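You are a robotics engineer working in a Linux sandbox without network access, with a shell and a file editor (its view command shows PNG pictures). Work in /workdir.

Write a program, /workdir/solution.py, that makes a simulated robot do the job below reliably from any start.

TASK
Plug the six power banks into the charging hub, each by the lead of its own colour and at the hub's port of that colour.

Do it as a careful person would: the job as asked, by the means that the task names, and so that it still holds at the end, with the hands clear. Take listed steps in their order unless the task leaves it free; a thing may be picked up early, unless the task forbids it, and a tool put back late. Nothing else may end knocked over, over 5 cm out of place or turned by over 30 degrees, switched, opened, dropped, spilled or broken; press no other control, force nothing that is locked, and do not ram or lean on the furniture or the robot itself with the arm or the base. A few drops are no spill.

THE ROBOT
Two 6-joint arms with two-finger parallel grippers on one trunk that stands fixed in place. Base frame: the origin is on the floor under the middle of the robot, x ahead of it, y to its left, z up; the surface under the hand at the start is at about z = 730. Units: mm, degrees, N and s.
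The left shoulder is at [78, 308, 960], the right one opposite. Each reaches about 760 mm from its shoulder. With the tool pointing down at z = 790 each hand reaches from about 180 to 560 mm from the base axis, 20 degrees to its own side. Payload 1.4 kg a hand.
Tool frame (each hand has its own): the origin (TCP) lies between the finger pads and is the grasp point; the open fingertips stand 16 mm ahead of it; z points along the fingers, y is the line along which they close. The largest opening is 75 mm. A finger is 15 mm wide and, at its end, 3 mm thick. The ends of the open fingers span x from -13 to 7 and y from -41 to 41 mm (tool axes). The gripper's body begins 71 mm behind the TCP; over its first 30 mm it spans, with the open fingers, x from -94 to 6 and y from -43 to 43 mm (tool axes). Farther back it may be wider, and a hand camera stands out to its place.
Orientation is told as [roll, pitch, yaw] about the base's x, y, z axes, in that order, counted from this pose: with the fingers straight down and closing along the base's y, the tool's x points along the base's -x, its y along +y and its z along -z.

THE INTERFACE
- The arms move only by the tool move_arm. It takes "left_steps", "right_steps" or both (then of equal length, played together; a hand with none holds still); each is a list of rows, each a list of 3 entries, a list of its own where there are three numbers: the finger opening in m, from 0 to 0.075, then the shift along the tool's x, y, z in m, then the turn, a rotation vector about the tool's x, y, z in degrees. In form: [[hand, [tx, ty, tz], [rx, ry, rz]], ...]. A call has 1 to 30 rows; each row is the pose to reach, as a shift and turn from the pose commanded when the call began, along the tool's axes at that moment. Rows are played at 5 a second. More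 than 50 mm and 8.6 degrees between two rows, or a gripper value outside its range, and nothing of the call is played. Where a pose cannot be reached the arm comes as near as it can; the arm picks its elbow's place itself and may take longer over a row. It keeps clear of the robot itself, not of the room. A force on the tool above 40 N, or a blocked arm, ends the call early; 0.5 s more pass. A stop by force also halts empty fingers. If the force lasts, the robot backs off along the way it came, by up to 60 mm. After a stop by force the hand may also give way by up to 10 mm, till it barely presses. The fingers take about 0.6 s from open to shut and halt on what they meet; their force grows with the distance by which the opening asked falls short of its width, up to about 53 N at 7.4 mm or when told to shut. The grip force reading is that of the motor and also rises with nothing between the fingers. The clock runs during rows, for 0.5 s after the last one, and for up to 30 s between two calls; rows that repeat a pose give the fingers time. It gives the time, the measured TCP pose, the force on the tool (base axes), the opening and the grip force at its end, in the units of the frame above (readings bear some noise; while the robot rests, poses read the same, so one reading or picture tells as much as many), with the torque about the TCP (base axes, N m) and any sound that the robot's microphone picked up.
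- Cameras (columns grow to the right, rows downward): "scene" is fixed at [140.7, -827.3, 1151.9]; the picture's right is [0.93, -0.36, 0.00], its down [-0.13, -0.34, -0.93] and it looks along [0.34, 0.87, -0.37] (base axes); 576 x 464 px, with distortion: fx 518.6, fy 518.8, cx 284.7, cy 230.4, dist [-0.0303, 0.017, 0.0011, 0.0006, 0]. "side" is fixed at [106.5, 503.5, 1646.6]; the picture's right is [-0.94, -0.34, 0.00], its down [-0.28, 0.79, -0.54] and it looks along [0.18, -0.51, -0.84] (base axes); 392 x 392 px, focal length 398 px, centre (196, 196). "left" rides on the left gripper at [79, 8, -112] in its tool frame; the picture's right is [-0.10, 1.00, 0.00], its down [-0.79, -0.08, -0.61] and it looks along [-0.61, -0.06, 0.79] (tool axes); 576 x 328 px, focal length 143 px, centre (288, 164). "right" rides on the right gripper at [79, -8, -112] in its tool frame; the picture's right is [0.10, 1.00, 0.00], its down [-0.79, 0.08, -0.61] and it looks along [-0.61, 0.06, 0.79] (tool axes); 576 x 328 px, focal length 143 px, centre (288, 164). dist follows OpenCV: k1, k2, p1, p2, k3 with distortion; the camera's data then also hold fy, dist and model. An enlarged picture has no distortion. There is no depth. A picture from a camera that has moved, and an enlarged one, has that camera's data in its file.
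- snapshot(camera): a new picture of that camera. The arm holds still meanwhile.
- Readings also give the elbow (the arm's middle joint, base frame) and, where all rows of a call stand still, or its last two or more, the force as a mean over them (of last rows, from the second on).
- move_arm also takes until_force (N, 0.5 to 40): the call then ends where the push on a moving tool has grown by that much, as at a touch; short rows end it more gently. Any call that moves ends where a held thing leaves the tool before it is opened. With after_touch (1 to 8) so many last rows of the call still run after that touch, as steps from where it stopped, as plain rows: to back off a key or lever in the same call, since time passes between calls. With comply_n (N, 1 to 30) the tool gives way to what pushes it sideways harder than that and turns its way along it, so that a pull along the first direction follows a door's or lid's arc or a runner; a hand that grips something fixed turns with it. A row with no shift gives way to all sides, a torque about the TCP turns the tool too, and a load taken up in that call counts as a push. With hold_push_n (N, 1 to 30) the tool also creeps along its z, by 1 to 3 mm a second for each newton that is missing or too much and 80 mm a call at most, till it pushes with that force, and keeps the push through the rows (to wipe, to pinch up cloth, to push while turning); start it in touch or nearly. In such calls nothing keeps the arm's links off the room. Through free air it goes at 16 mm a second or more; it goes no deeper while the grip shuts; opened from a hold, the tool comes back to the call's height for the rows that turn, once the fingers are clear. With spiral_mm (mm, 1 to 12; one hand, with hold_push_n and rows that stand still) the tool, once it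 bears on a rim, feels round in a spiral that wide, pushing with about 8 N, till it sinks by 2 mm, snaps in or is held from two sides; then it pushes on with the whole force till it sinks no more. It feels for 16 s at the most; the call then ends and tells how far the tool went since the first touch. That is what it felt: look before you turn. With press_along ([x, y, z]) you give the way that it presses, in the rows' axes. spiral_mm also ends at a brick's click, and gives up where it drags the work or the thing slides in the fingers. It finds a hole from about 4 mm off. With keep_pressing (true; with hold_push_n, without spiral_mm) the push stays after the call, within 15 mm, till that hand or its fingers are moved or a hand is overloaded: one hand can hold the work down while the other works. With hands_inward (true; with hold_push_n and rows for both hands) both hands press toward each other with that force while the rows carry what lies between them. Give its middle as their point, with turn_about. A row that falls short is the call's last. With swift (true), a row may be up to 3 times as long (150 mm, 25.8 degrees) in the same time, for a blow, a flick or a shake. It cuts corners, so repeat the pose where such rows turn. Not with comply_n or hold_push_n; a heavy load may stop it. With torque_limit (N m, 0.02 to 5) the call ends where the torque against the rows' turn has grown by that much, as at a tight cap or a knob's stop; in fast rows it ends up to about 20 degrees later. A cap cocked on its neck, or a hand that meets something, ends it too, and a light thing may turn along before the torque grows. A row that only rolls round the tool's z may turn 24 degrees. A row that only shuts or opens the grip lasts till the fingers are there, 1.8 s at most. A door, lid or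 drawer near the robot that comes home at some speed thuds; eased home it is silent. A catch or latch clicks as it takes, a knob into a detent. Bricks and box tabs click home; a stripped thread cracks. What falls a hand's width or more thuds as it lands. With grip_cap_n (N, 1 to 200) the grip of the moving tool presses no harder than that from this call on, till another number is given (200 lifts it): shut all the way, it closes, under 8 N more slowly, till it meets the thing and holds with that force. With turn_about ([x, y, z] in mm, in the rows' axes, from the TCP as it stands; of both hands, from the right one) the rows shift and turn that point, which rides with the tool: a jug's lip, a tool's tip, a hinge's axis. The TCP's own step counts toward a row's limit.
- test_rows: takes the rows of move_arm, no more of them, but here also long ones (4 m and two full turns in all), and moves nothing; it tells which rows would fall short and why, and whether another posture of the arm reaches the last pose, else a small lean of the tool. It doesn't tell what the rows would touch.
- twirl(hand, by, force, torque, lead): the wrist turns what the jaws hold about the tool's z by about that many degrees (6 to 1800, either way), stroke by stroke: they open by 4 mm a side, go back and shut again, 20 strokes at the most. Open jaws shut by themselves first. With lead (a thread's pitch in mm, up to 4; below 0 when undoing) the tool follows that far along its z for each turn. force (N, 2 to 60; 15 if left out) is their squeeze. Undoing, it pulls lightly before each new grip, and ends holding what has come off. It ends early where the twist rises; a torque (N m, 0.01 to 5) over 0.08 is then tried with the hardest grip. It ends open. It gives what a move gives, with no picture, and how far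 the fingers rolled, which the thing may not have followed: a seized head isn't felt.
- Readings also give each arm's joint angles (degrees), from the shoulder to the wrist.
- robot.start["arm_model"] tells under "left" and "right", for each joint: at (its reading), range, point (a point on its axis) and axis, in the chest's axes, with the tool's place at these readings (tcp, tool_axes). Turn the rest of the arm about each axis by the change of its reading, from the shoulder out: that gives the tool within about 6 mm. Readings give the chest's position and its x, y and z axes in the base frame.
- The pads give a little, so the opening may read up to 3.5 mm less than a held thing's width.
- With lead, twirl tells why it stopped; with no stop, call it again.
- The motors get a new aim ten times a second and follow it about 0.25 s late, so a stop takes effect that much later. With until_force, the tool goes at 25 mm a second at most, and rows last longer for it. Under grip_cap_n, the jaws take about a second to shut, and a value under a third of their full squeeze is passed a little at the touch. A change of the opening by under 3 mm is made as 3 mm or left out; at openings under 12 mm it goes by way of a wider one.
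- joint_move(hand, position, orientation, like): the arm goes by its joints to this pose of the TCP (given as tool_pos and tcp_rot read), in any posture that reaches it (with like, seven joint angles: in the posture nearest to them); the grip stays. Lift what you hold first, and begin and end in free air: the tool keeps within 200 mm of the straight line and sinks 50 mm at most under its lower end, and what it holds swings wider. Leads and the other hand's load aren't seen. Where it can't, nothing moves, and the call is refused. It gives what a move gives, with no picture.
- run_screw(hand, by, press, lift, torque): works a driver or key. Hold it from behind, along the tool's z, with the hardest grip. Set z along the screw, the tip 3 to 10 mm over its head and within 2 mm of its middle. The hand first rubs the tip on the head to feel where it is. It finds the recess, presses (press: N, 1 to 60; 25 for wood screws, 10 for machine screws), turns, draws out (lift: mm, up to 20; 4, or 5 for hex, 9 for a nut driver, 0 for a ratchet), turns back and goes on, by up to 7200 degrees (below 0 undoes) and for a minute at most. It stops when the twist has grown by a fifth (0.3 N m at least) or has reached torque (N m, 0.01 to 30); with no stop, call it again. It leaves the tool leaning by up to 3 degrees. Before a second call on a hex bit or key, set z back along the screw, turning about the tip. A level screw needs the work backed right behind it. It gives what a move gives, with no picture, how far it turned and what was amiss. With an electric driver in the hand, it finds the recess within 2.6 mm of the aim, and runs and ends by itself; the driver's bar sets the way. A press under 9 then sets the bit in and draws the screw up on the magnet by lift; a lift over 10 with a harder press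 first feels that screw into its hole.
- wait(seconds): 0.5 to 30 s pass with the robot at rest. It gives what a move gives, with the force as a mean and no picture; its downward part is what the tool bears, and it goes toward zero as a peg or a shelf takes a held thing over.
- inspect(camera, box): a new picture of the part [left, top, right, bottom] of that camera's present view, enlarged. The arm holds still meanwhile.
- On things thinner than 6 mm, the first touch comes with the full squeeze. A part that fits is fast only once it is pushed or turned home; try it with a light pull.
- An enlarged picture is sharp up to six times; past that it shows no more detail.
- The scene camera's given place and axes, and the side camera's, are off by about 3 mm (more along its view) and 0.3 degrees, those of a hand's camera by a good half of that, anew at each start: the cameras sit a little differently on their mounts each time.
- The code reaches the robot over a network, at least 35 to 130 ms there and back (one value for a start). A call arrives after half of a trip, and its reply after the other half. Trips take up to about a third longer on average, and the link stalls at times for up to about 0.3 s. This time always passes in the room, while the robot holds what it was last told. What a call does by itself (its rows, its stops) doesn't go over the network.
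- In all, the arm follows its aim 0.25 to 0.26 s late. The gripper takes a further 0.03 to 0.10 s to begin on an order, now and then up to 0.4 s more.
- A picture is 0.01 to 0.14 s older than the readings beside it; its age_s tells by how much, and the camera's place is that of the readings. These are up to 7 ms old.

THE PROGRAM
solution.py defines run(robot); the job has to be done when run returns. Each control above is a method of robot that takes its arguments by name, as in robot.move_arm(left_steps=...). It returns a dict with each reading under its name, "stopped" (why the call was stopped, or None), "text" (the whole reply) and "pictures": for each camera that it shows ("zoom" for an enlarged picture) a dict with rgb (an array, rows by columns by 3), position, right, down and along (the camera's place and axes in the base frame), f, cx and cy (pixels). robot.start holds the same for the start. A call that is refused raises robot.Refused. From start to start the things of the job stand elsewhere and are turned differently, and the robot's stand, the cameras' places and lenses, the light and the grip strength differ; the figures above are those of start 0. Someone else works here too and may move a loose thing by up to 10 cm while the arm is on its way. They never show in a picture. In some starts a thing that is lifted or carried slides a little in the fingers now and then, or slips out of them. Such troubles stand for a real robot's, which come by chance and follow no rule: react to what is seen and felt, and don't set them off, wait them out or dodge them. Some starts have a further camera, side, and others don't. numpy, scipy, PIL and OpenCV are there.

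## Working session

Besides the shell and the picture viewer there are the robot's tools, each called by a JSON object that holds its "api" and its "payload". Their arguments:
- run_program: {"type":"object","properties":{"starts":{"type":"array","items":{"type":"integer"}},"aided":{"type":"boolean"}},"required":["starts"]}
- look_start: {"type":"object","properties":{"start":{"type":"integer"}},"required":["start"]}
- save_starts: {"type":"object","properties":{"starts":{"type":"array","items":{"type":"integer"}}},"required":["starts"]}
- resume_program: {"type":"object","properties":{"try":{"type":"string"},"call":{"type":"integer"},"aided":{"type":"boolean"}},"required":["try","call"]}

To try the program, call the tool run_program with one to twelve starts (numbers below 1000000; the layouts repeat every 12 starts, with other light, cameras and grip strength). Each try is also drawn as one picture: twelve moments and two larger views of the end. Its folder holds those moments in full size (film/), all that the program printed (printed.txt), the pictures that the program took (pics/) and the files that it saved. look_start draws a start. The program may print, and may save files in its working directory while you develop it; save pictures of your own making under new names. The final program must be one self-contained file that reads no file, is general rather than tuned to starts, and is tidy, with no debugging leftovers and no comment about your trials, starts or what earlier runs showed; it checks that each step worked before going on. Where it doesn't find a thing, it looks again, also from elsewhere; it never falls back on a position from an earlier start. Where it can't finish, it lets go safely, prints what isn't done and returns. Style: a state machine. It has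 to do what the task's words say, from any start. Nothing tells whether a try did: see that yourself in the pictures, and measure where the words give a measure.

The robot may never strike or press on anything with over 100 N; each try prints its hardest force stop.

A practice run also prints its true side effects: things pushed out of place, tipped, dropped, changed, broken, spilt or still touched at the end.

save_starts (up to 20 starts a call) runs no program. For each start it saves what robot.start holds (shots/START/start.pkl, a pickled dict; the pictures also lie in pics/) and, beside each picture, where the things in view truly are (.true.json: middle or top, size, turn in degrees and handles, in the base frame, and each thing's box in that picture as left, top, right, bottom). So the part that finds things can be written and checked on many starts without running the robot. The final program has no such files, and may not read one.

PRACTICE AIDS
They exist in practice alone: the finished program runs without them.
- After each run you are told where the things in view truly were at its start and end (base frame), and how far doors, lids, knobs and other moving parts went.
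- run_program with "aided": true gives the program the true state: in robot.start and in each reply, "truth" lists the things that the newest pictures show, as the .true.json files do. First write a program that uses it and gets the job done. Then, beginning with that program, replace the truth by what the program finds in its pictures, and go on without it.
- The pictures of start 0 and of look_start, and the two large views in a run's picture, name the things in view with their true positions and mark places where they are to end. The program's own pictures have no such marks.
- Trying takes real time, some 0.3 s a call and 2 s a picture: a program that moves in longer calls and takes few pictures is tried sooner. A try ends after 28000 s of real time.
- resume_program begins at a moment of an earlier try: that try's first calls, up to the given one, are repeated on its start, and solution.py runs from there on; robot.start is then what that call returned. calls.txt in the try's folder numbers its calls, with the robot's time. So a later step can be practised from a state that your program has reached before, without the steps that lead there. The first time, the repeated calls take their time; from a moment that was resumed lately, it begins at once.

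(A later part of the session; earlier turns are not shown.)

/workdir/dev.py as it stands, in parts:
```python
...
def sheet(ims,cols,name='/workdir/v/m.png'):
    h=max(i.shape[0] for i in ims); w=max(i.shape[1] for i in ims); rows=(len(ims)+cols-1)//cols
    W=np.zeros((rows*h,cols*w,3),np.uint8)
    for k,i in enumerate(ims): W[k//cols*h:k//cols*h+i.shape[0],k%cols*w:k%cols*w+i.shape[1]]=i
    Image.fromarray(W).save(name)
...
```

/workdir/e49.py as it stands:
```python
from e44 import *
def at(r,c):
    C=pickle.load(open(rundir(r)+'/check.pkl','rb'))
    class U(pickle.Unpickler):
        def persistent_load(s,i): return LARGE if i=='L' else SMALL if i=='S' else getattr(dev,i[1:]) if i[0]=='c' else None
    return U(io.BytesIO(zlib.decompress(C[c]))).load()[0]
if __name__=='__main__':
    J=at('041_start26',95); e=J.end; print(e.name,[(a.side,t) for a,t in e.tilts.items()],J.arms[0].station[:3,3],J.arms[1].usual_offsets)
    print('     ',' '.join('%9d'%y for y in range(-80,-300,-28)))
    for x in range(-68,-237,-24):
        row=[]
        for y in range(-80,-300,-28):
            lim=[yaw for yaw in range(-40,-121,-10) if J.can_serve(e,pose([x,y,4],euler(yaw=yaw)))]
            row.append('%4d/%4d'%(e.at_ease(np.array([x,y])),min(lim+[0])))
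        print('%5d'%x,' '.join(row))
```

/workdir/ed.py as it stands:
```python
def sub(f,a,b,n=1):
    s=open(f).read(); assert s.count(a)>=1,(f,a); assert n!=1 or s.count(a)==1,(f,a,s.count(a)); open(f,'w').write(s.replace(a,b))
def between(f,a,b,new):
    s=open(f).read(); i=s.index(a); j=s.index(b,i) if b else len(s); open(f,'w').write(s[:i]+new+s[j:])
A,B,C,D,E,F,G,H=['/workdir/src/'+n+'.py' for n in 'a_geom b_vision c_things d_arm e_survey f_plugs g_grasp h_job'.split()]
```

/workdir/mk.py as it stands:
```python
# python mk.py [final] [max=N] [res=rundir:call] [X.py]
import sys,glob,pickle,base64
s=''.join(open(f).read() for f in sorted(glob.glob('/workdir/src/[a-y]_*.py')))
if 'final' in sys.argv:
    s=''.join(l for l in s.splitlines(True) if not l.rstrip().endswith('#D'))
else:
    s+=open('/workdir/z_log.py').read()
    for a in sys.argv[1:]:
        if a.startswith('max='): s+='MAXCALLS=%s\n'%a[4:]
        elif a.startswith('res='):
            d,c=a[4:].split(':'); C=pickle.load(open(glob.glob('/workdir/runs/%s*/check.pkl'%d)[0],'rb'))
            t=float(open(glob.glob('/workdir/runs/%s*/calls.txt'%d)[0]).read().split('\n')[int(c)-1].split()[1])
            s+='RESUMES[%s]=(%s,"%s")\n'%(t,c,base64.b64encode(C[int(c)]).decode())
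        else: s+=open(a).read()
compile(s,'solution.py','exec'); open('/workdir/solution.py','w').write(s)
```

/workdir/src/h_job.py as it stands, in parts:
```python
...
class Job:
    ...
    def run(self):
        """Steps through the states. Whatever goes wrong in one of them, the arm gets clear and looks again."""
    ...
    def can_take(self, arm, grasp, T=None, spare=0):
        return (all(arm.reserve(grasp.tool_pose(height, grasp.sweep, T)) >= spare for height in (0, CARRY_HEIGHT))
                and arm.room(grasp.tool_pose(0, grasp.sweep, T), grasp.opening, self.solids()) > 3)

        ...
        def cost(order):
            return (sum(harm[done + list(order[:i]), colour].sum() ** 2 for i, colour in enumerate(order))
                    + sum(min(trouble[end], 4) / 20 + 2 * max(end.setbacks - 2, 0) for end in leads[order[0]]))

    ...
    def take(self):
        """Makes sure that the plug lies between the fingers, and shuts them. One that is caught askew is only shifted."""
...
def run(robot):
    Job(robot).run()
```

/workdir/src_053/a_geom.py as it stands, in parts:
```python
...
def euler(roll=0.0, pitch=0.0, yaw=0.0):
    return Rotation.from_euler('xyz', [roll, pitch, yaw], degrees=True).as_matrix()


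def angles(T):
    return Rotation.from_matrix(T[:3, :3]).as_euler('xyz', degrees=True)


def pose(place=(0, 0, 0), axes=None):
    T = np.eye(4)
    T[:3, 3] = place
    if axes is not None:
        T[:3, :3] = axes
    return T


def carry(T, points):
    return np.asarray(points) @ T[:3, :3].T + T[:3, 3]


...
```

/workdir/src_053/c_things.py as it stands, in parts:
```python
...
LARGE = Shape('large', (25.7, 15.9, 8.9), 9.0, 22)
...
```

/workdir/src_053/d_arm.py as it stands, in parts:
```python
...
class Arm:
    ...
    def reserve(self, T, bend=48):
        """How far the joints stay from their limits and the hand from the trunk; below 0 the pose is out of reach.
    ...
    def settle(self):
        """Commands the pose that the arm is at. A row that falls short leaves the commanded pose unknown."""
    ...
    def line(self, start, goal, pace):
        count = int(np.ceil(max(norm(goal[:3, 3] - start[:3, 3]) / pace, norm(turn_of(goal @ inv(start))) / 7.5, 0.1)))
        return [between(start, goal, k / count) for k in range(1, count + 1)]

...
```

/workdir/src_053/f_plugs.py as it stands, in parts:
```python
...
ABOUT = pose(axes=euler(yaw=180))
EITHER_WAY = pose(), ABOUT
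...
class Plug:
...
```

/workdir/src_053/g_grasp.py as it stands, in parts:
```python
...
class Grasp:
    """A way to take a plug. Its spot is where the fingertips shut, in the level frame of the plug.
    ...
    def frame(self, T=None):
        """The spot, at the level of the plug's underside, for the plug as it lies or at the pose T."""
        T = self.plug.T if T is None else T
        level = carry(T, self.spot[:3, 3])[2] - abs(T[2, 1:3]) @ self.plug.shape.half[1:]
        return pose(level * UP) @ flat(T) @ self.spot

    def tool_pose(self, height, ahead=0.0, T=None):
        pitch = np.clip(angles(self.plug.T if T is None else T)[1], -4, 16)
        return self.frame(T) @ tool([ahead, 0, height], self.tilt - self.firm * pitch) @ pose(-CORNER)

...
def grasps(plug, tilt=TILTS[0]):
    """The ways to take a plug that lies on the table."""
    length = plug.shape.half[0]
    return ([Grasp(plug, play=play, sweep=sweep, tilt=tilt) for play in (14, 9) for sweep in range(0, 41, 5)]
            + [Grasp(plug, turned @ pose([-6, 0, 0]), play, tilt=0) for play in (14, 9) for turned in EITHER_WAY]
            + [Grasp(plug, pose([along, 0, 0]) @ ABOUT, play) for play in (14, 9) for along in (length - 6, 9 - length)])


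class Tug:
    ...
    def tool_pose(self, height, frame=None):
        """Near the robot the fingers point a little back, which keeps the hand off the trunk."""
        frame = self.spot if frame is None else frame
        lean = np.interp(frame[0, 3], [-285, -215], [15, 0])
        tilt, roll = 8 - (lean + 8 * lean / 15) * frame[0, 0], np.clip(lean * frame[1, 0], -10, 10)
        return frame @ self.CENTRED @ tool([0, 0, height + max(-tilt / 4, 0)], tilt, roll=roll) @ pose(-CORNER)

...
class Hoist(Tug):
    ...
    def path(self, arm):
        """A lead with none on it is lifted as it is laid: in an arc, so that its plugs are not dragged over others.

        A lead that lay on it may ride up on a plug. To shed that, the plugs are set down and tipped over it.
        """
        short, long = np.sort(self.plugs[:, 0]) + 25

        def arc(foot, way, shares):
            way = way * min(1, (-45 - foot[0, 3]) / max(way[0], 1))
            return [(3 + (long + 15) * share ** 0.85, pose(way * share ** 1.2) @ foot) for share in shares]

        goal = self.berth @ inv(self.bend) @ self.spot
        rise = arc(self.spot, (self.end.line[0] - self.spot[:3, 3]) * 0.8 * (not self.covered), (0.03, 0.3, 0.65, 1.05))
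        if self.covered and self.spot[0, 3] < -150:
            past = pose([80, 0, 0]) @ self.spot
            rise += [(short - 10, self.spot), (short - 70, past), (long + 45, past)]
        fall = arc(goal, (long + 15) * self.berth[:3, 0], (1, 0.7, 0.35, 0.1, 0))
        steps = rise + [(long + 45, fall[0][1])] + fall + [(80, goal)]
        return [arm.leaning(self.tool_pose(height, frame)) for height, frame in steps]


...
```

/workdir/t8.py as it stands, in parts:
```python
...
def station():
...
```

View /workdir/runs/053_start55/film.png

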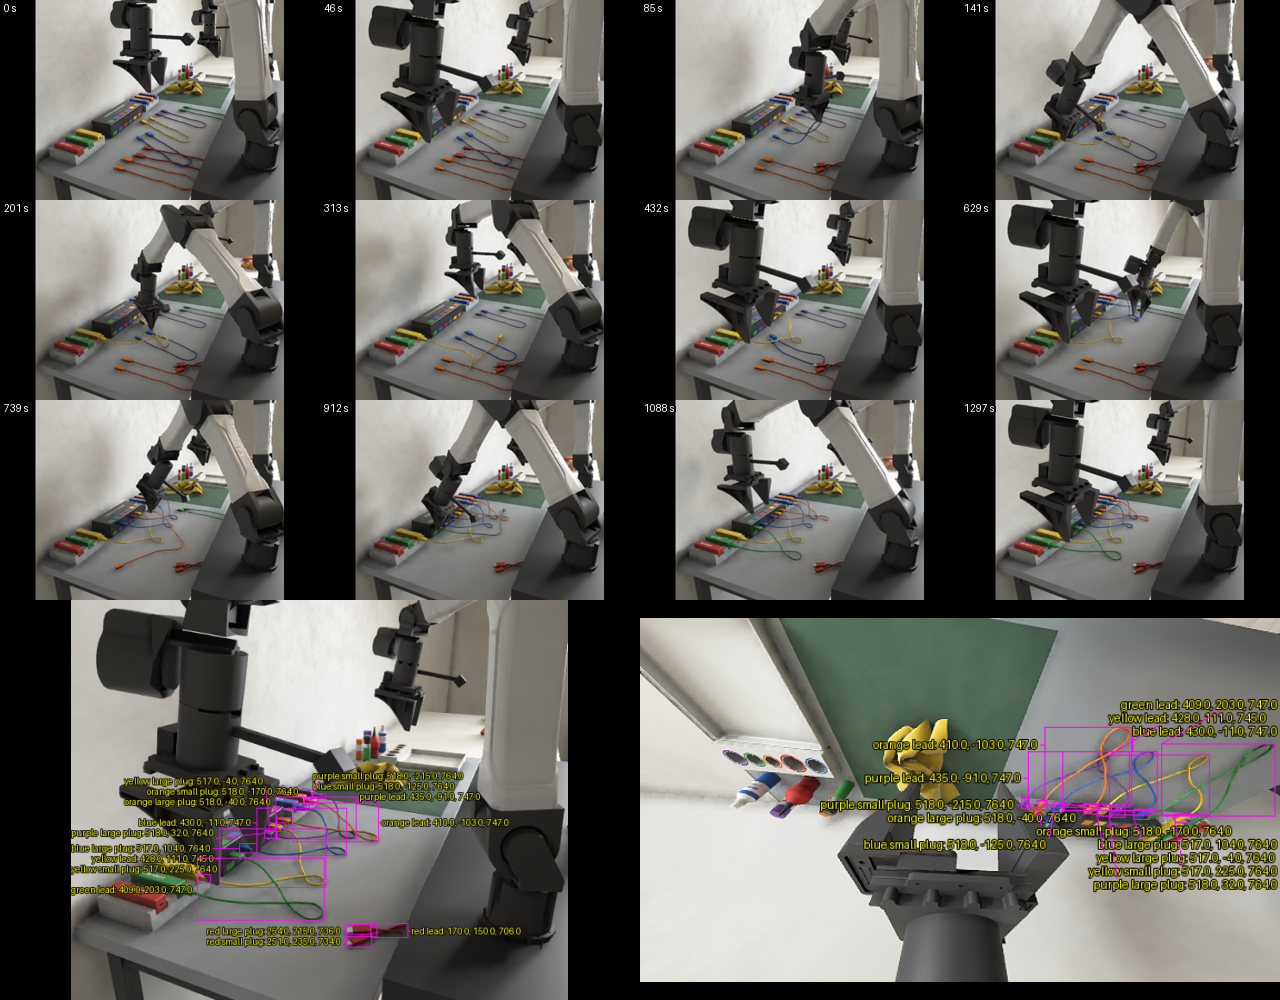

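```bash
cd /workdir && ls runs/053_start55/ runs/053_start55/film; ls runs/053_start55/pics | wc -l; ls runs/053_start55/pics | head -70 | tr '\n' ' '; sed -n 30,80p runs/053_start55/calls.txt | cut -c1-120; cat runs/053_start55/pics/$(ls runs/053_start55/pics | grep json | sed -n 20p)
```

```text
runs/053_start55/:
calls.txt
film
film.png
pics
printed.txt
solution.py

runs/053_start55/film:
00_0s.png
01_46s.png
02_85s.png
03_141s.png
04_201s.png
05_313s.png
06_432s.png
07_629s.png
08_739s.png
09_912s.png
10_1088s.png
11_1297s.png
794
000_left.json 000_left.png 000_right.json 000_right.png 000_scene.json 000_scene.png 000_side.json 000_side.png 004_zoom.json 004_zoom.png 006_zoom.json 006_zoom.png 008_zoom.json 008_zoom.png 011_zoom.json 011_zoom.png 013_zoom.json 013_zoom.png 015_zoom.json 015_zoom.png 018_zoom.json 018_zoom.png 022_zoom.json 022_zoom.png 024_zoom.json 024_zoom.png 026_zoom.json 026_zoom.png 029_zoom.json 029_zoom.png 031_zoom.json 031_zoom.png 033_zoom.json 033_zoom.png 036_zoom.json 036_zoom.png 040_zoom.json 040_zoom.png 042_zoom.json 042_zoom.png 044_zoom.json 044_zoom.png 048_zoom.json 048_zoom.png 050_zoom.json 050_zoom.png 053_zoom.json 053_zoom.png 057_zoom.json 057_zoom.png 074_zoom.json 074_zoom.png 077_zoom.json 077_zoom.png 079_zoom.json 079_zoom.png 083_zoom.json 083_zoom.png 085_zoom.json 085_zoom.png 087_zoom.json 087_zoom.png 091_zoom.json 091_zoom.png 093_zoom.json 093_zoom.png 094_zoom.json 094_zoom.png 098_zoom.json 098_zoom.png 30 33.6 s inspect
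31 36.8 s move_arm
32 38.8 s move_arm
33 38.9 s inspect
34 40.9 s move_arm
35 41.0 s inspect
36 42.8 s move_arm
37 42.9 s inspect
38 45.8 s move_arm
39 47.4 s move_arm
40 47.5 s inspect
41 49.9 s move_arm
42 50.0 s inspect
43 51.4 s move_arm
44 51.5 s inspect
45 54.1 s test_rows
46 57.3 s move_arm
47 57.4 s inspect
48 58.8 s move_arm
49 60.6 s move_arm
50 63.4 s move_arm
51 65.5 s move_arm
52 72.2 s move_arm
53 78.7 s move_arm
54 85.3 s move_arm
55 88.3 s move_arm
56 89.7 s move_arm
57 91.1 s move_arm
58 94.0 s move_arm
59 94.1 s inspect
60 96.1 s move_arm
61 96.1 s inspect
62 97.7 s move_arm
63 97.8 s inspect
64 100.7 s move_arm
65 102.7 s move_arm
66 102.7 s inspect
67 104.6 s move_arm
68 104.6 s inspect
69 106.3 s move_arm
70 106.4 s inspect
71 109.4 s move_arm
72 111.0 s move_arm
73 111.0 s inspect
74 114.1 s move_arm
75 114.1 s inspect
76 114.5 s inspect
77 114.8 s test_rows
78 117.0 s move_arm
79 117.0 s inspect
80 117.3 s inspect
{"position": [247.3, -149.7, 1020.1], "right": [-0.0154, 0.9985, 0.0534], "down": [0.9025, -0.0092, 0.4307], "along": [0.4305, 0.0548, -0.9009], "f": 286.1, "cx": 288.0, "cy": 286.0, "age_s": 0.023}
```

```bash
cd /workdir && python - <<'E'
from dev import *
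import json
fs=sorted(glob.glob('runs/053_start55/pics/*_zoom.png'),key=lambda f:int(f.split('/')[-1].split('_')[0]))
def im(f):
    a=np.array(Image.open(f).convert('RGB'))[::-1,::-1].copy(); cv2.putText(a,f.split('/')[-1],(2,14),0,.5,(255,255,255)); return a
ims=[im(f) for f in fs[17:23]]
ims+=[cv2.resize(np.array(Image.open(f).convert('RGB'))[100:,:],(576,328)) for f in sorted(glob.glob('runs/053_start55/film/*'))[1:3]]
ims+=[im(fs[-22])]
print([i.shape for i in ims])
sheet(ims,3)
E
```

```text
[(328, 576, 3), (328, 576, 3), (328, 576, 3), (328, 576, 3), (328, 576, 3), (328, 576, 3), (328, 576, 3), (328, 576, 3), (328, 576, 3)]
```

View /workdir/v/m.png

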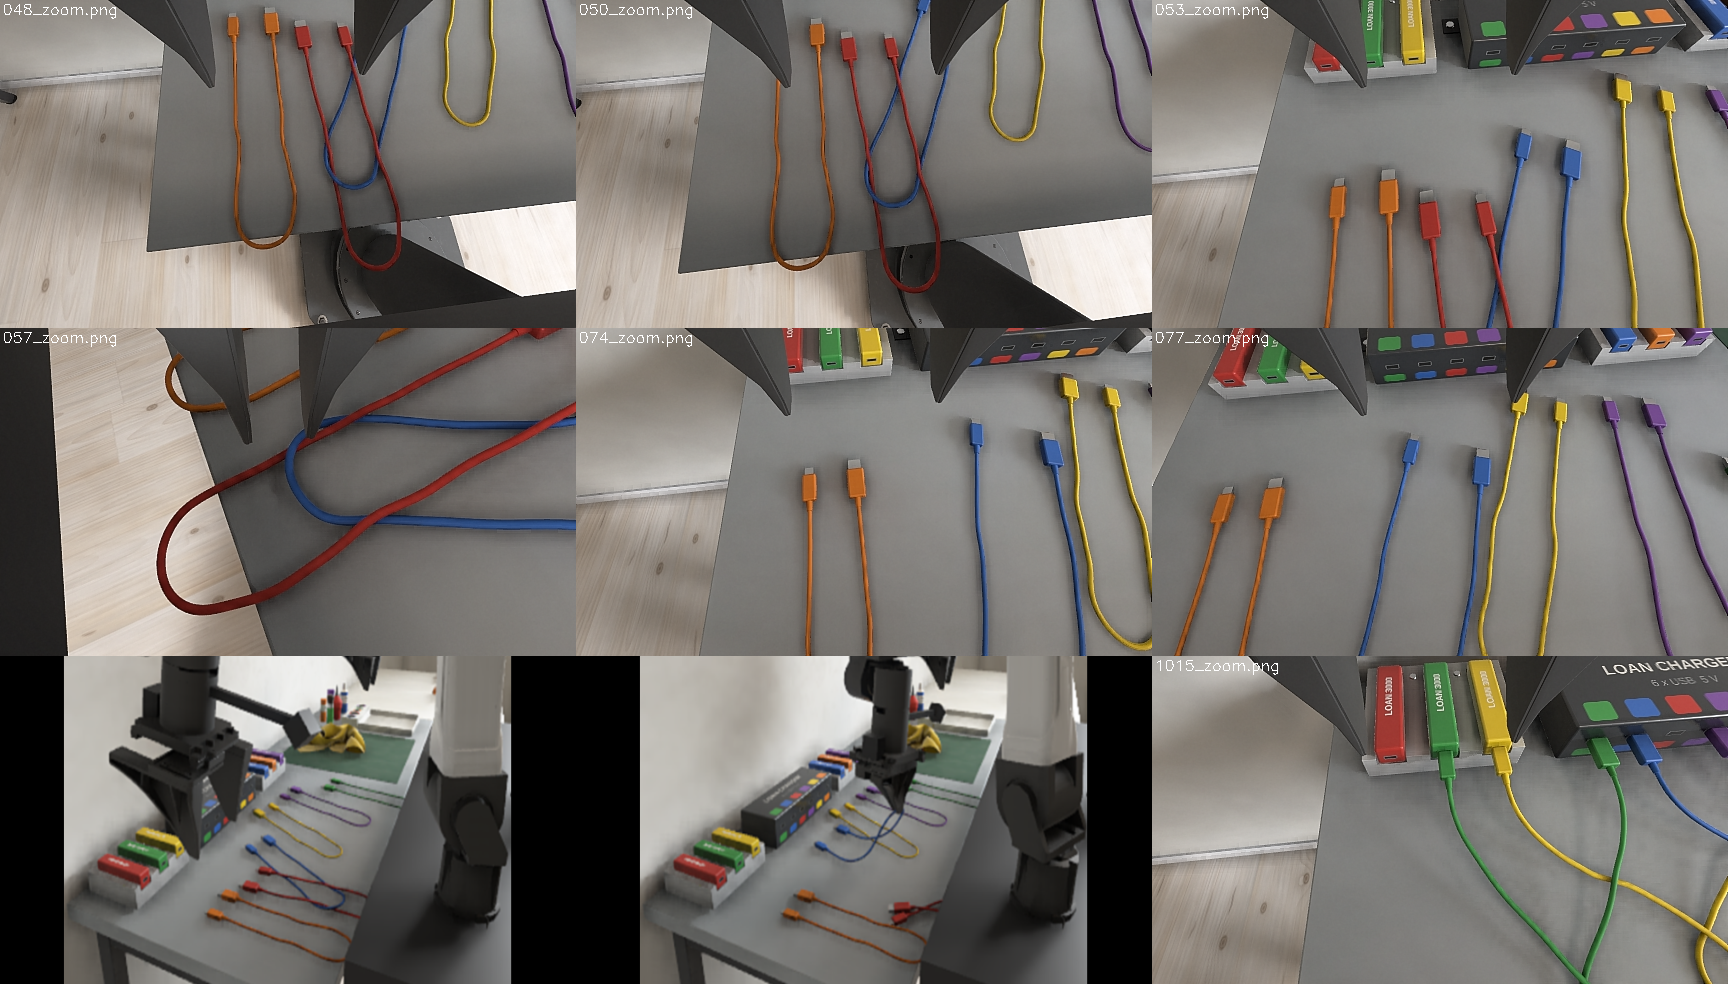

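```bash
cd /workdir && for r in runs/047_start4* runs/052_start*; do echo $r; grep -B1 -A2 "burdens" $r/out.txt | grep -v "^--\|pinch" | paste - - - | awk '/hoist/' | sed 's/  */ /g; s/plug //; s/cost.*hang/hang/' | cut -c1-170; done; python e20.py 047_start43 | grep choose | head -2 | cut -c1-300
```

```text
runs/047_start41
> trace blue small @191 229s	 burdens bS:60/110 bL:60/110	 hoist left [-39.7 52.7] [-262.7 41.1] [-290.0 100.0] hang 222 yaw -7>-45 spot -97 #79
runs/047_start42
> trace blue small @113 134s	 burdens bS:60/108 bL:60/110	 hoist left [-36.8 79.9] [-252.3 45.3] [-310.0 -120.0] hang 222 yaw 4>45 spot -85 #50
runs/047_start43
> trace red large @36 44s	 burdens rL:223/110 bL:172/110 bS:174/110 rS:224/110	 hoist left [-111.6 35.0] [-307.2 137.3] [-310.0 60.0] hang 214 yaw 0>0 spot -90 #17
> trace yellow small @241 327s	 burdens yS:60/110 yL:60/110	 hoist left [-61.1 -87.3] [-259.3 13.1] [-310.0 -100.0] hang 222 yaw -15>45 spot -105 #98
> trace purple large @336 462s	 burdens pL:0/110 pS:60/110	 hoist right [-75.6 -185.3] [-282.5 -122.3] [-290.0 -140.0] hang 222 yaw -14>-29 spot 75 #132
> trace purple large @505 686s	 burdens pL:0/110 pS:0/110	 hoist right [-101.6 -239.8] [-302.9 -137.2] [-290.0 -140.0] hang 214 yaw -35>-29 spot 54 #195
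> trace green small @646 857s	 burdens gS:0/110 gL:0/110	 hoist right [-126.2 96.2] [-256.2 -61.4] [-290.0 -60.0] hang 222 yaw 12>-59 spot 102 #242
> trace green large @696 937s	 burdens gL:90/110 gS:0/110	 hoist right [-186.8 -257.4] [-294.3 -71.2] [-290.0 -60.0] hang 214 yaw -39>-59 spot 50 #263
> trace green large @720 968s	 burdens gL:0/110 gS:0/110	 hoist right [-176.7 -251.5] [-296.9 -78.0] [-290.0 -60.0] hang 238 yaw -15>-59 spot 74 #267
runs/047_start44
> trace green large @215 277s	 burdens gL:60/110 gS:0/110	 hoist right [-58.0 -193.1] [-281.8 -188.4] [-310.0 -140.0] hang 214 yaw 20>-29 spot 110 #90
> trace purple small @386 503s	 burdens pS:60/110 pL:60/110 yL:248/110 yS:253/110	 hoist right [-34.8 -44.6] [-236.5 -94.4] [-310.0 -140.0] hang 230 yaw 32>-29 spot 122 #
> trace yellow small @481 647s	 burdens yS:60/110 yL:60/110	 hoist left [-101.3 -90.7] [-327.2 -128.8] [-330.0 -100.0] hang 230 yaw -3>45 spot -93 #196
> trace yellow large @523 717s	 burdens yL:0/110 yS:0/110	 hoist right [-279.1 -126.9] [-109.7 -232.8] [-270.0 -160.0] hang 254 yaw 76>59 spot -13 #206
runs/047_start45
> trace yellow small @90 142s	 burdens yS:194/110 pL:142/110 pS:145/110 yL:193/110	 hoist right [-57.3 -152.5] [-239.2 -44.1] [-310.0 -160.0] hang 222 yaw -36>0 spot 53 #
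> trace blue small @449 665s	 burdens bS:60/108 bL:60/110	 hoist right [-92.1 59.0] [-313.9 18.1] [-330.0 40.0] hang 230 yaw -8>-29 spot 81 #181
runs/047_start46
> trace purple large @36 41s	 burdens pL:186/110 bL:257/110 bS:258/110 pS:182/110	 hoist right [-88.0 -145.1] [-280.8 -40.2] [-310.0 -60.0] hang 238 yaw -5>-29 spot 84 #1
> trace yellow small @349 466s	 burdens yS:60/110 yL:60/109	 hoist right [-106.5 -81.5] [-299.6 32.5] [-290.0 -20.0] hang 206 yaw 19>-59 spot 109 #140
> trace orange small @504 674s	 burdens oS:60/110 oL:60/110	 hoist left [-52.3 270.0] [-259.2 186.9] [-310.0 100.0] hang 222 yaw 11>45 spot -78 #204
> trace green small @699 965s	 burdens gS:60/110 gL:60/110	 hoist right [-136.9 -238.2] [-297.2 -67.5] [-290.0 -60.0] hang 222 yaw -4>-59 spot 85 #271
runs/052_start47
> trace blue small @36 41s	 burdens bS:140/110 bL:137/110 yL:258/110 yS:258/110	 hoist left [-75.1 54.0] [-289.7 19.2] [-290.0 20.0] hang 214 yaw 33>14 spot -56 #17
> trace purple large @134 182s	 burdens pL:60/110 pS:60/110	 hoist right [-57.5 -155.3] [-261.2 -227.7] [-310.0 -80.0] hang 222 yaw 18>-29 spot 108 #51
> trace orange large @246 344s	 burdens oL:218/110 rL:196/110 rS:192/110 oS:215/110	 hoist left [-78.3 144.0] [-277.7 244.4] [-310.0 220.0] hang 222 yaw -16>-14 spot 73 #
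> trace green large @631 863s	 burdens gL:60/110 gS:0/110	 hoist right [-58.8 -265.3] [-271.8 -321.3] [-290.0 -200.0] hang 222 yaw 24>59 spot -65 #237
runs/052_start48
> trace blue small @35 40s	 burdens bS:208/110 bL:213/110 rL:262/110 rS:256/110 oL:233/110 oS:238/110	 hoist left [-45.8 94.1] [-252.3 96.1] [-310.0 20.0] hang 246 yaw 66
> trace blue small @55 91s	 burdens bS:205/109 bL:203/110 rL:100/1 rS:61/110	 hoist left [-59.2 141.5] [-216.1 24.2] [-310.0 100.0] hang 214 yaw 0>0 spot -89 #21
> trace blue small @338 440s	 burdens bS:60/110 bL:0/110	 hoist left [-119.6 2.6] [-310.3 -0.4] [-290.0 40.0] hang 214 yaw 25>59 spot -64 #133
> trace blue small @456 511s	 burdens bS:60/110 bL:0/110	 hoist left [-125.8 3.6] [-297.7 -10.2] [-310.0 40.0] hang 198 yaw 87>59 spot -2 #143
> trace orange large @746 750s	 burdens oL:0/110 oS:0/110	 hoist left [-79.2 214.7] [-278.2 159.3] [-310.0 100.0] hang 222 yaw -11>45 spot -101 #198
> trace green large @836 883s	 burdens gL:0/110 gS:0/110	 hoist right [-92.6 -231.9] [-307.7 -256.0] [-310.0 -260.0] hang 206 yaw -37>0 spot 52 #231
> trace green large @873 944s	 burdens gL:0/110 gS:0/110	 hoist right [-101.9 -197.9] [-305.9 -263.5] [-310.0 -140.0] hang 214 yaw -1>-29 spot 88 #237
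> trace green large @891 992s	 burdens gL:60/110 gS:0/110	 hoist right [-112.8 -251.4] [-312.1 -142.9] [-290.0 -60.0] hang 230 yaw -31>-59 spot 58 #241
runs/052_start49
> trace blue small @36 42s	 burdens bS:0/110 bL:0/110	 hoist left [-60.6 66.0] [-280.1 108.8] [-310.0 100.0] hang 222 yaw -9>0 spot -99 #17
> trace red large @133 177s	 burdens rL:108/110 rS:113/110 oL:222/110 oS:100/1	 hoist left [-59.9 195.3] [-297.6 189.2] [-310.0 100.0] hang 238 yaw -5>14 spot -95 #53
> trace yellow small @230 316s	 burdens yS:60/110 yL:60/110	 hoist left [-48.0 -81.1] [-258.3 -17.2] [-310.0 -80.0] hang 222 yaw -1>45 spot -91 #89
runs/052_start50
> trace blue small @113 132s	 burdens bS:211/110 bL:216/110 yL:85/110 yS:84/110	 hoist left [-28.0 8.4] [-249.9 37.4] [-310.0 80.0] hang 222 yaw -2>14 spot -92 #48
> trace red large @413 527s	 burdens rL:0/110 rS:60/110	 hoist left [-83.6 189.9] [-275.2 85.8] [-310.0 240.0] hang 222 yaw 29>0 spot -60 #161
runs/052_start51
> trace purple large @138 162s	 burdens pL:200/110 gL:208/110 gS:210/110 pS:199/110	 hoist right [-107.7 -107.7] [-311.7 -187.9] [-310.0 -100.0] hang 222 yaw 10>0 spot 10
> trace blue large @236 304s	 burdens bL:60/110 bS:60/110	 hoist right [-27.1 33.1] [-244.4 30.9] [-330.0 80.0] hang 222 yaw 14>-45 spot 104 #91
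> trace red small @343 458s	 burdens rS:0/110 rL:0/110	 hoist left [-74.0 162.3] [-262.3 253.8] [-310.0 280.0] hang 222 yaw -33>-29 spot 56 #132
> trace green large @445 593s	 burdens gL:0/110 gS:0/110	 hoist right [-106.4 -205.0] [-319.1 -140.5] [-330.0 -40.0] hang 214 yaw -30>-45 spot 59 #171
runs/052_start52
> trace blue large @36 43s	 burdens bL:0/110 bS:0/110	 hoist left [-32.2 111.3] [-220.8 26.3] [-310.0 60.0] hang 214 yaw 44>0 spot -45 #17
> trace yellow small @212 290s	 burdens yS:60/110 yL:60/109	 hoist right [-67.4 -57.6] [-269.9 34.8] [-290.0 40.0] hang 222 yaw -12>-59 spot 77 #84
> trace purple small @318 452s	 burdens pS:0/110 pL:0/110	 hoist right [-93.2 -138.7] [-286.6 -252.7] [-290.0 -100.0] hang 222 yaw 19>-29 spot 109 #122
```

```bash
cd /workdir && cat > e59.py <<'E'
from e49 import *
J=at('047_start43',36); e=J.ends[0]
print(J.arms[0].station[:3,3])
for tilt in (0,-15,-25):
  print('tilt',tilt,' yaw:',list(range(-90,91,30)))
  for x in (-240,-260,-280,-300,-320,-335):
    row=[]
    for y in (-250,-150,-50,50,170,260):
        s=''
        for yaw in range(-90,91,30):
            p=Plug(0,LARGE,pose([x,y,4.5],euler(yaw=yaw)))
            ok=any(J.can_take(a,Grasp(p,t@pose([-6,0,0]),14,tilt=tilt)) for a in J.arms for t in EITHER_WAY)
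            s+='#' if ok else '.'
        row.append(s)
    print(x,' '.join(row))
E
python e59.py
```

```text
[520.99  36.47 714.95]
tilt 0  yaw: [-90, -60, -30, 0, 30, 60, 90]
-240 ####### ####### ####### ####### ####### #######
-260 ###..## ###.### ###.### ###.### ###.### ###.###
-280 ##...## ##...## ##...## ##...## ##...## ##...##
-300 ....... ....... ....... ....... ....... .......
-320 ....... ....... ....... ....... ....... .......
-335 ....... ....... ....... ....... ....... .......
tilt -15  yaw: [-90, -60, -30, 0, 30, 60, 90]
-240 ####### ####### ####### ####### ####### #######
-260 ####### ####### ####### ####### ####### #######
-280 ###.### ####### ####### ####### ####### #######
-300 .#..... .#..... .##..#. .##..#. .##..#. .##..#.
-320 ....... ....... ....... ....... ....... .......
-335 ....... ....... ....... ....... ....... .......
tilt -25  yaw: [-90, -60, -30, 0, 30, 60, 90]
-240 ####### ####### ####### ####### ####### #######
-260 ####### ####### ####### ####### ####### #######
-280 ####### ####### ####### ####### ####### #######
-300 .#####. .#####. .#####. .#####. .#####. .#####.
-320 ....#.. ...##.. ..####. ..####. .#####. .#####.
-335 ....... ....... ....... ....... ....... .......
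```

```bash
cd /workdir
sed -n 18,70p z_log.py; python mk.py max=75
```

```text
def mark(v,plug):
    LOG[v.n].update(plug=plug.T,shape=plug.shape.name,colour=plug.colour,T=v.T); return '#%d'%v.n
class Spy:
    def __init__(s,r): s.r=r; s.start=r.start; s.Refused=r.Refused
    def __getattr__(s,n):
        def call(**k):
            CALLS[0]+=1; r=getattr(s.r,n)(**k); NOW[0]=r.get('t',NOW[0])
            if r.get('heard') or r.get('stopped'): dbg('   !',r.get('t'),r.get('stopped'),r.get('heard'))
            if CALLS[0]>MAXCALLS: raise SystemExit
            return r
        return call
class _P(pickle.Pickler):
    def persistent_id(s,o):
        if isinstance(o,Spy): return 'robot'
        if o is LARGE: return 'L'
        if o is SMALL: return 'S'
        if isinstance(o,Part): return 'part'
        if isinstance(o,type) and o.__name__ in('Job','Arm','Chain','View','Station','End','Plug','Plan','Grasp','Tug','Hoist'): return 'c'+o.__name__
        if isinstance(o,View) and getattr(o,'n',None) is not None: return 'view'
        if isinstance(o,Plan) and o is not s.keep[0] and o is not s.keep[1]: return 'view'
def checkpoint(job,state):
    import io
    NOW[1]=state.__name__
    if state.__name__ in('scan','study','trace','offer','review','finish'): dbg('>',state.__name__,job.end.name if job.end and state.__name__ in('study','trace') else '','@%d %.0fs'%(CALLS[0],NOW[0]))
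    if state.__name__ in('scan','study','trace','offer','review'):
        b=io.BytesIO(); lens=[(a.lens.hue,a.lens.purity,a.lens.light,a.lens.tinted,a.lens.rgb) for a in job.arms]
        for a in job.arms: a.lens.hue=a.lens.purity=a.lens.light=a.lens.tinted=a.lens.rgb=None
        P=_P(b); P.keep=(job.plan,job.end and job.end.plug and job.end.plug.plan); P.dump((job,state.__name__)); CHECK[CALLS[0]]=zlib.compress(b.getvalue(),1)
def run(robot):
    import io,base64
    t0=time.time(); spy=Spy(robot); state=None
    try:
        if RESUMES:
            RESUME=RESUMES[min(RESUMES,key=lambda t:abs(t-robot.start['t']))]
            class U(pickle.Unpickler):
                def persistent_load(s,i): return spy if i=='robot' else LARGE if i=='L' else SMALL if i=='S' else globals()[i[1:]] if i[0]=='c' else None
            job,name=U(io.BytesIO(zlib.decompress(base64.b64decode(RESUME[1])))).load(); state=getattr(job,name); CALLS[0]=RESUME[0]
            for e in job.ends: e.views,e.out,e.shifted=[],0.0,getattr(e,'shifted',[])
            if MORE: globals()['MAXCALLS']=CALLS[0]+MORE
        else: job=Job(spy)
        if state: job.resumed=state
        EXPERIMENT(job,state) if EXPERIMENT else job.run()
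    except SystemExit: dbg('MAXCALLS')
    except Exception: dbg(traceback.format_exc()); print('CRASH',traceback.format_exc()[-400:])
    finally:
        dbg('real %.0fs cpu %.0fs calls %d sim %.0f'%(time.time()-t0,time.process_time(),CALLS[0],NOW[0]))
        pickle.dump(dict(log=LOG),open('log.pkl','wb')); pickle.dump(CHECK,open('check.pkl','wb'))
RESUMES={}; MAXCALLS=4000; EXPERIMENT=None
MORE=0
```

{"api": "run_program", "payload": {"starts": [55]}}

```text
start 55: the program ran to its end; ended at 115 s after 76 calls; force stops 0; side effects: none; picture: runs/054_start55/film.png
truly, at the start (base frame, mm): orange lead middle [286.0, 275.0, 732.0]; orange large plug middle [408.0, 255.0, 734.0], turned -89.0 degrees; orange small plug middle [407.0, 299.0, 734.0], turned -89.0 degrees; red lead middle [263.0, 188.0, 734.0]; red large plug middle [387.0, 220.0, 734.0], turned -87.0 degrees; red small plug middle [382.0, 174.0, 735.0], turned -86.0 degrees; blue lead middle [318.0, 160.0, 733.0]; blue large plug middle [419.0, 86.0, 734.0], turned -116.0 degrees; blue small plug middle [437.0, 126.0, 734.0], turned -116.0 degrees; yellow lead middle [365.0, 31.0, 732.0]; yellow large plug middle [486.0, 3.0, 734.0], turned -113.0 degrees; yellow small plug middle [468.0, -37.0, 734.0], turned -113.0 degrees; purple lead middle [340.0, -87.0, 732.0]; purple large plug middle [454.0, -135.0, 734.0], turned -102.0 degrees; purple small plug middle [464.0, -92.0, 734.0], turned -103.0 degrees; green lead middle [257.0, -192.0, 732.0]
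truly, at the end (base frame, mm): orange lead middle [286.0, 275.0, 732.0]; orange large plug middle [408.0, 255.0, 734.0], turned -89.0 degrees; orange small plug middle [407.0, 299.0, 734.0], turned -89.0 degrees; red lead middle [244.0, 163.0, 732.0]; red large plug middle [351.0, 209.0, 734.0], turned -84.0 degrees; red small plug middle [374.0, 168.0, 734.0], turned -78.0 degrees; blue lead middle [328.0, 70.0, 734.0]; blue large plug middle [444.0, 90.0, 735.0], turned -64.0 degrees; blue small plug middle [433.0, 151.0, 734.0], turned -62.0 degrees; yellow lead middle [365.0, 31.0, 732.0]; yellow large plug middle [486.0, 3.0, 734.0], turned -113.0 degrees; yellow small plug middle [468.0, -37.0, 734.0], turned -113.0 degrees; purple lead middle [340.0, -87.0, 732.0]; purple large plug middle [454.0, -135.0, 734.0], turned -102.0 degrees; purple small plug middle [464.0, -92.0, 734.0], turned -103.0 degrees; green lead middle [257.0, -192.0, 732.0]
```

```bash
cd /workdir && cat > ed53.py <<'E'
from ed import *
sub(G,'''        level = carry(T, self.spot[:3, 3])[2] - abs''','''        level = carry(T, self.spot[:3, 3] * [1, 1, 0])[2] - abs''')
sub(G,'''    """The ways to take a plug that lies on the table."""
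    length = plug.shape.half[0]
''','''    """The ways to take a plug that lies on the table. Close to the trunk, the fingers may point back at it."""
    length, close = plug.shape.half[0], int(plug.T[0, 3] < -235)
''')
sub(G,'''            + [Grasp(plug, pose([along, 0, 0]) @ ABOUT, play)''','''            + [Grasp(plug, turned @ pose([-9, 0, 5]), play, tilt=-25) for play in (14, 9) for turned in EITHER_WAY] * close
            + [Grasp(plug, pose([along, 0, 0]) @ ABOUT, play)''')
between(G,'''        """A lead with none on it is lifted''','''        short, long''','''        """A lead with none on it is lifted as it is laid: in an arc, so that its plugs are not dragged over others.

        Any other is drawn out from under them, but clear of the table's edge, as it may drag one along.
        That one may also ride up on a plug. To shed it, the plugs are set down and tipped over it.
        """
''')
between(G,'''        rise = arc(self.spot''','''        fall = arc''','''        ahead = 0.8 * (self.end.line[0] - self.spot[:3, 3])
        if self.covered:
            ahead *= np.clip((-230 - self.spot[0, 3]) / max(ahead[0], 1), 0, 1)
        rise = arc(self.spot, ahead, (0.03, 0.3, 0.65, 1.05))
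        top = rise[-1][1]
        if self.covered and top[0, 3] < -150:
            past = pose([80, 0, 0]) @ top
            rise += [(short - 10, top), (short - 70, past), (long + 45, past)]
''')
E
python ed53.py; python dry.py | tail -1; grep "> " runs/054_start55/out.txt; grep -A3 "> trace" runs/054_start55/out.txt; cat > xr.py <<'E'
MORE=130
def EXPERIMENT(job,state):
    for a in job.arms:
        a.take(job.robot.start); a.settle()
    job.end=job.ends[4]; job.end.place=job.end.partner.place=None
    job.run()
E
python mk.py res=054_start55:54 xr.py; sed -n 50,60p runs/054_start55/calls.txt
```

```text
{'scan': 15, 'choose': 14, 'study': 10, 'T: it is not where it was seen': 1, 'recover': 11, 'trace': 11, 'pinch': 10, 'T: its cable is not where it w': 8, 'hover': 2, 'descend': 2, 'take': 2, 'lift': 2, 'pull': 2, 'T: its cable slipped out of th': 2, 'shift': 1}
> scan  @24 27s
> trace red small plug @40 49s
> scan  @60 94s
> trace red small plug @40 49s
  burdens rS:224/110 bL:168/110 bS:169/110 rL:221/110
  hoist left [-111.7 35.2] [-304.9 140.9] [-290.0 -20.0] cost 5.5 hook 0 [-93.7 67.9] hang 214 yaw -3>29 spot -93 #19
  pinch 2.7 [1.0 1.8 0.0] 1 [-4.2 7.7 2.2]
50 60.1 s inspect
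51 61.5 s move_arm
52 63.3 s move_arm
53 66.1 s move_arm
54 68.3 s move_arm
55 74.9 s move_arm
56 81.5 s move_arm
57 88.1 s move_arm
58 91.2 s move_arm
59 92.6 s move_arm
60 94.0 s move_armTraceback (most recent call last):
  File "/workdir/mk.py", line 13, in <module>
    s+='RESUMES[%s]=(%s,"%s")\n'%(t,c,base64.b64encode(C[int(c)]).decode())
                                                       ~^^^^^^^^
KeyError: 54
```

```bash
cd /workdir && python mk.py res=054_start55:60 xr.py
```

```text
(no output)
```

{"api": "resume_program", "payload": {"try": "053_start55", "call": 57}}

```text
start 55: the program ran to its end; ended at 268 s after 131 calls; force stops 0; side effects: none; picture: runs/055_start55/film.png
truly, at the start (base frame, mm): orange lead middle [286.0, 275.0, 732.0]; orange large plug middle [408.0, 255.0, 734.0], turned -89.0 degrees; orange small plug middle [407.0, 299.0, 734.0], turned -89.0 degrees; red lead middle [263.0, 188.0, 734.0]; red large plug middle [387.0, 220.0, 734.0], turned -87.0 degrees; red small plug middle [382.0, 174.0, 735.0], turned -86.0 degrees; blue lead middle [318.0, 160.0, 733.0]; blue large plug middle [419.0, 86.0, 734.0], turned -116.0 degrees; blue small plug middle [437.0, 126.0, 734.0], turned -116.0 degrees; yellow lead middle [365.0, 31.0, 732.0]; yellow large plug middle [486.0, 3.0, 734.0], turned -113.0 degrees; yellow small plug middle [468.0, -37.0, 734.0], turned -113.0 degrees; purple lead middle [340.0, -87.0, 732.0]; purple large plug middle [454.0, -135.0, 734.0], turned -102.0 degrees; purple small plug middle [464.0, -92.0, 734.0], turned -103.0 degrees; green lead middle [257.0, -192.0, 732.0]
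truly, at the end (base frame, mm): orange lead middle [285.0, 276.0, 732.0]; orange large plug middle [408.0, 254.0, 734.0], turned -89.0 degrees; orange small plug middle [407.0, 299.0, 734.0], turned -89.0 degrees; red lead middle [170.0, 149.0, 706.0]; red large plug middle [254.0, 215.0, 735.0], turned -67.0 degrees; red small plug middle [249.0, 237.0, 734.0], turned -35.0 degrees; blue lead middle [318.0, 139.0, 732.0]; blue large plug middle [432.0, 79.0, 734.0], turned -106.0 degrees; blue small plug middle [438.0, 131.0, 734.0], turned -115.0 degrees; yellow lead middle [428.0, 111.0, 747.0]; yellow large plug middle [518.0, -4.0, 764.0], turned -90.0 degrees; yellow small plug middle [517.0, 225.0, 764.0], turned -90.0 degrees; purple lead middle [340.0, -87.0, 732.0]; purple large plug middle [454.0, -135.0, 734.0], turned -102.0 degrees; purple small plug middle [464.0, -92.0, 734.0], turned -103.0 degrees; green lead middle [257.0, -192.0, 732.0]
red large plug: no hand can get at it
```

```bash
cd /workdir && cat runs/055_start55/out.txt | cut -c1-200 | head -70
```

```text
> scan  @62 93s
choose r rL(-283,158,20):3.0 rS(-287,180,57):4.2
> study red large plug @75 107s
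  study [-279.1 163.1 4.6] [3.0 0.2 23.0] 1.39 #7
  awkward 3.0 0
> trace red large plug @79 112s
  burdens rL:0/93 rS:0/95
TROUBLE no hand can get at it 
> scan  @85 136s
choose ypborg gL(-155,-234,-4):0.0 gS(-157,-278,-4):-0.0 bL(-114,8,-14):1.8 bS(-88,75,-17):1.3 rL(-283,161,24):3.0 rS(-287,183,54):2.2 pL(-75,-186,-11):0.5 pS(-66,-142,-15):-0.0 yL(-45,-47,-23):0.0 yS
> study yellow small plug @101 156s
  study [-61.4 -88.0 4.2] [2.3 -1.0 -23.1] 1.57 #18
  grasp left firm tilt 30 play 14 sweep 0 cost -0.0 snag 0 shove 0 
  lying 0.88 [-1.6 1.2 2.3] 6.5 [2.1 0.7 -23.2] corner [4.3 -2.0 53.3] #20
  err [-3.8 1.3 -1.1]
  err [-1.1 1.0 -0.9]
  lying 0.92 [0.7 0.8 -0.7] 5.8 [2.0 1.1 -23.3] corner [1.7 -1.7 0.4] #21
  gap 11.2 [1.7 -1.7 0.2]
> offer  @115 173s
  held 0.69 [0.1 -0.4 0.2] [-0.0 -0.0 -0.0] gap 11.2 seat [-1.7 -0.4 -0.1 -0.0 0.8 -0.0] #23
  sighted True #24
  tip [-2.2 1.0 -2.6] #26
  held 0.70 [-0.1 -0.1 -0.2] [-0.0 -1.2 -0.0] gap 11.2 seat [0.7 -0.6 -1.4 -0.0 -0.3 -0.0] #23
  tip [-0.6 -0.9 0.5] #27
  go [-0.2 -0.9 0.2]
   ! 192.6 None snap
  tip [7.3 0.1 3.7] #28
  F 21
> scan  @132 197s
choose y yL(-47,-44,-40):0.0
> study yellow large plug @134 199s
  study [-46.7 -44.1 4.6] [-0.5 -2.1 -40.1] 1.47 #31
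  grasp left firm tilt 30 play 14 sweep 0 cost 0.0 snag 0 shove 0 
  lying 0.82 [-1.2 1.2 1.7] 6.3 [0.2 -0.2 -39.7] corner [3.6 2.8 53.0] #33
  err [-4.9 -0.1 -2.3]
  err [0.2 0.2 1.4]
  lying 0.79 [-0.1 -0.4 -0.7] 5.6 [0.1 -0.2 -39.8] corner [2.3 0.3 -0.5] #34
  gap 14.7 [2.2 0.2 -0.8]
> offer  @148 214s
  held 0.66 [0.0 -0.5 0.1] [0.0 0.7 -0.1] gap 14.7 seat [-2.2 -0.5 0.6 0.0 1.0 -0.1] #36
  sighted True #37
  tip [-0.9 -0.3 1.4] #39
  go [0.4 -0.3 0.8]
   ! 229.3 None snap
  tip [8.9 0.3 0.6] #40
  F 22
> scan  @163 234s
choose pborg gL(-154,-234,-4):0.1 gS(-157,-278,-4):-0.0 bL(-98,28,-16):5.3y18 bS(-91,79,-24):1.3y8 rL(-283,161,24):3.0 rS(-287,183,54):2.2 pL(-75,-186,-11):0.0 pS(-65,-143,-15):-0.0 oL(-122,204,0):0.0
> study purple large plug @179 253s
  study [-75.5 -185.1 4.5] [-0.1 0.1 -12.4] 1.15 #49
  grasp right firm tilt 30 play 14 sweep 0 cost 0.0 snag 0 shove 0 
  lying 0.90 [-2.4 0.2 2.2] 6.7 [-0.2 0.5 -12.5] corner [4.0 2.0 53.3] #51
  err [-2.9 -2.4 -1.3]
  err [1.6 1.4 2.4]
MAXCALLS
real 388s cpu 37s calls 191 sim 268
```

```bash
cd /workdir && sed -n 68,80p runs/055_start55/calls.txt; cat > e60.py <<'E'
from e49 import *
J=at('055_start55',79); e=J.end
print(e.name,e.plug.T[:3,3],angles(e.plug.T),[(a.side,t) for a,t in e.tilts.items()])
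for g in grasps(e.plug):
    if not g.firm: print(g.tilt,g.spot[:3,3],angles(g.spot)[2],'%.1f'%g.cost(),[(a.side,[round(float(a.reserve(g.tool_pose(h))),1) for h in (0,60,90)],J.can_take(a,g)) for a in J.arms])
E
python e60.py
```

```text
68 103.9 s inspect
69 105.5 s move_arm
70 105.6 s inspect
71 107.2 s move_arm
72 107.3 s inspect
73 110.3 s move_arm
74 112.1 s move_arm
75 112.1 s inspect
76 112.3 s inspect
77 113.9 s move_arm
78 114.0 s inspect
79 115.5 s move_arm
80 115.5 s inspect
red large plug [-279.1   163.1     4.56] [ 2.97  0.21 22.99] [('left', 30.0), ('right', 30.0)]
0 [-6.  0.  0.] 0.0 11.0 [('left', [-22.5, 27.5, 30.5], False), ('right', [-36.0, -40.9, -45.4], False)]
0 [ 6. -0.  0.] 180.0 10.0 [('left', [-20.6, -20.6, -20.6], False), ('right', [-40.8, -40.8, -40.8], False)]
0 [-6.  0.  0.] 0.0 7.7 [('left', [-22.5, 27.5, 30.5], False), ('right', [-36.0, -40.9, -45.4], False)]
0 [ 6. -0.  0.] 180.0 7.0 [('left', [-20.6, -20.6, -20.6], False), ('right', [-40.8, -40.8, -40.8], False)]
-25 [-9.  0.  5.] 0.0 11.7 [('left', [36.4, 28.9, 22.7], np.True_), ('right', [-92.6, -90.3, -94.1], False)]
-25 [ 9. -0.  5.] 180.0 8.6 [('left', [-42.0, -41.2, -11.8], False), ('right', [-24.6, -24.6, -24.6], False)]
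-25 [-9.  0.  5.] 0.0 8.5 [('left', [36.4, 28.9, 22.7], np.True_), ('right', [-92.6, -90.3, -94.1], False)]
-25 [ 9. -0.  5.] 180.0 6.1 [('left', [-42.0, -41.2, -11.8], False), ('right', [-24.6, -24.6, -24.6], False)]
30.0 [6.85 0.   0.  ] 180.0 10.0 [('left', [-111.7, -111.7, -111.7], False), ('right', [-95.5, -95.7, -102.0], False)]
30.0 [-3.85  0.    0.  ] 180.0 9.9 [('left', [-105.8, -105.8, -105.8], False), ('right', [-92.4, -109.3, -93.4], False)]
30.0 [6.85 0.   0.  ] 180.0 6.8 [('left', [-111.7, -111.7, -111.7], False), ('right', [-95.5, -95.7, -102.0], False)]
30.0 [-3.85  0.    0.  ] 180.0 8.0 [('left', [-105.8, -105.8, -105.8], False), ('right', [-92.4, -109.3, -93.4], False)]
```

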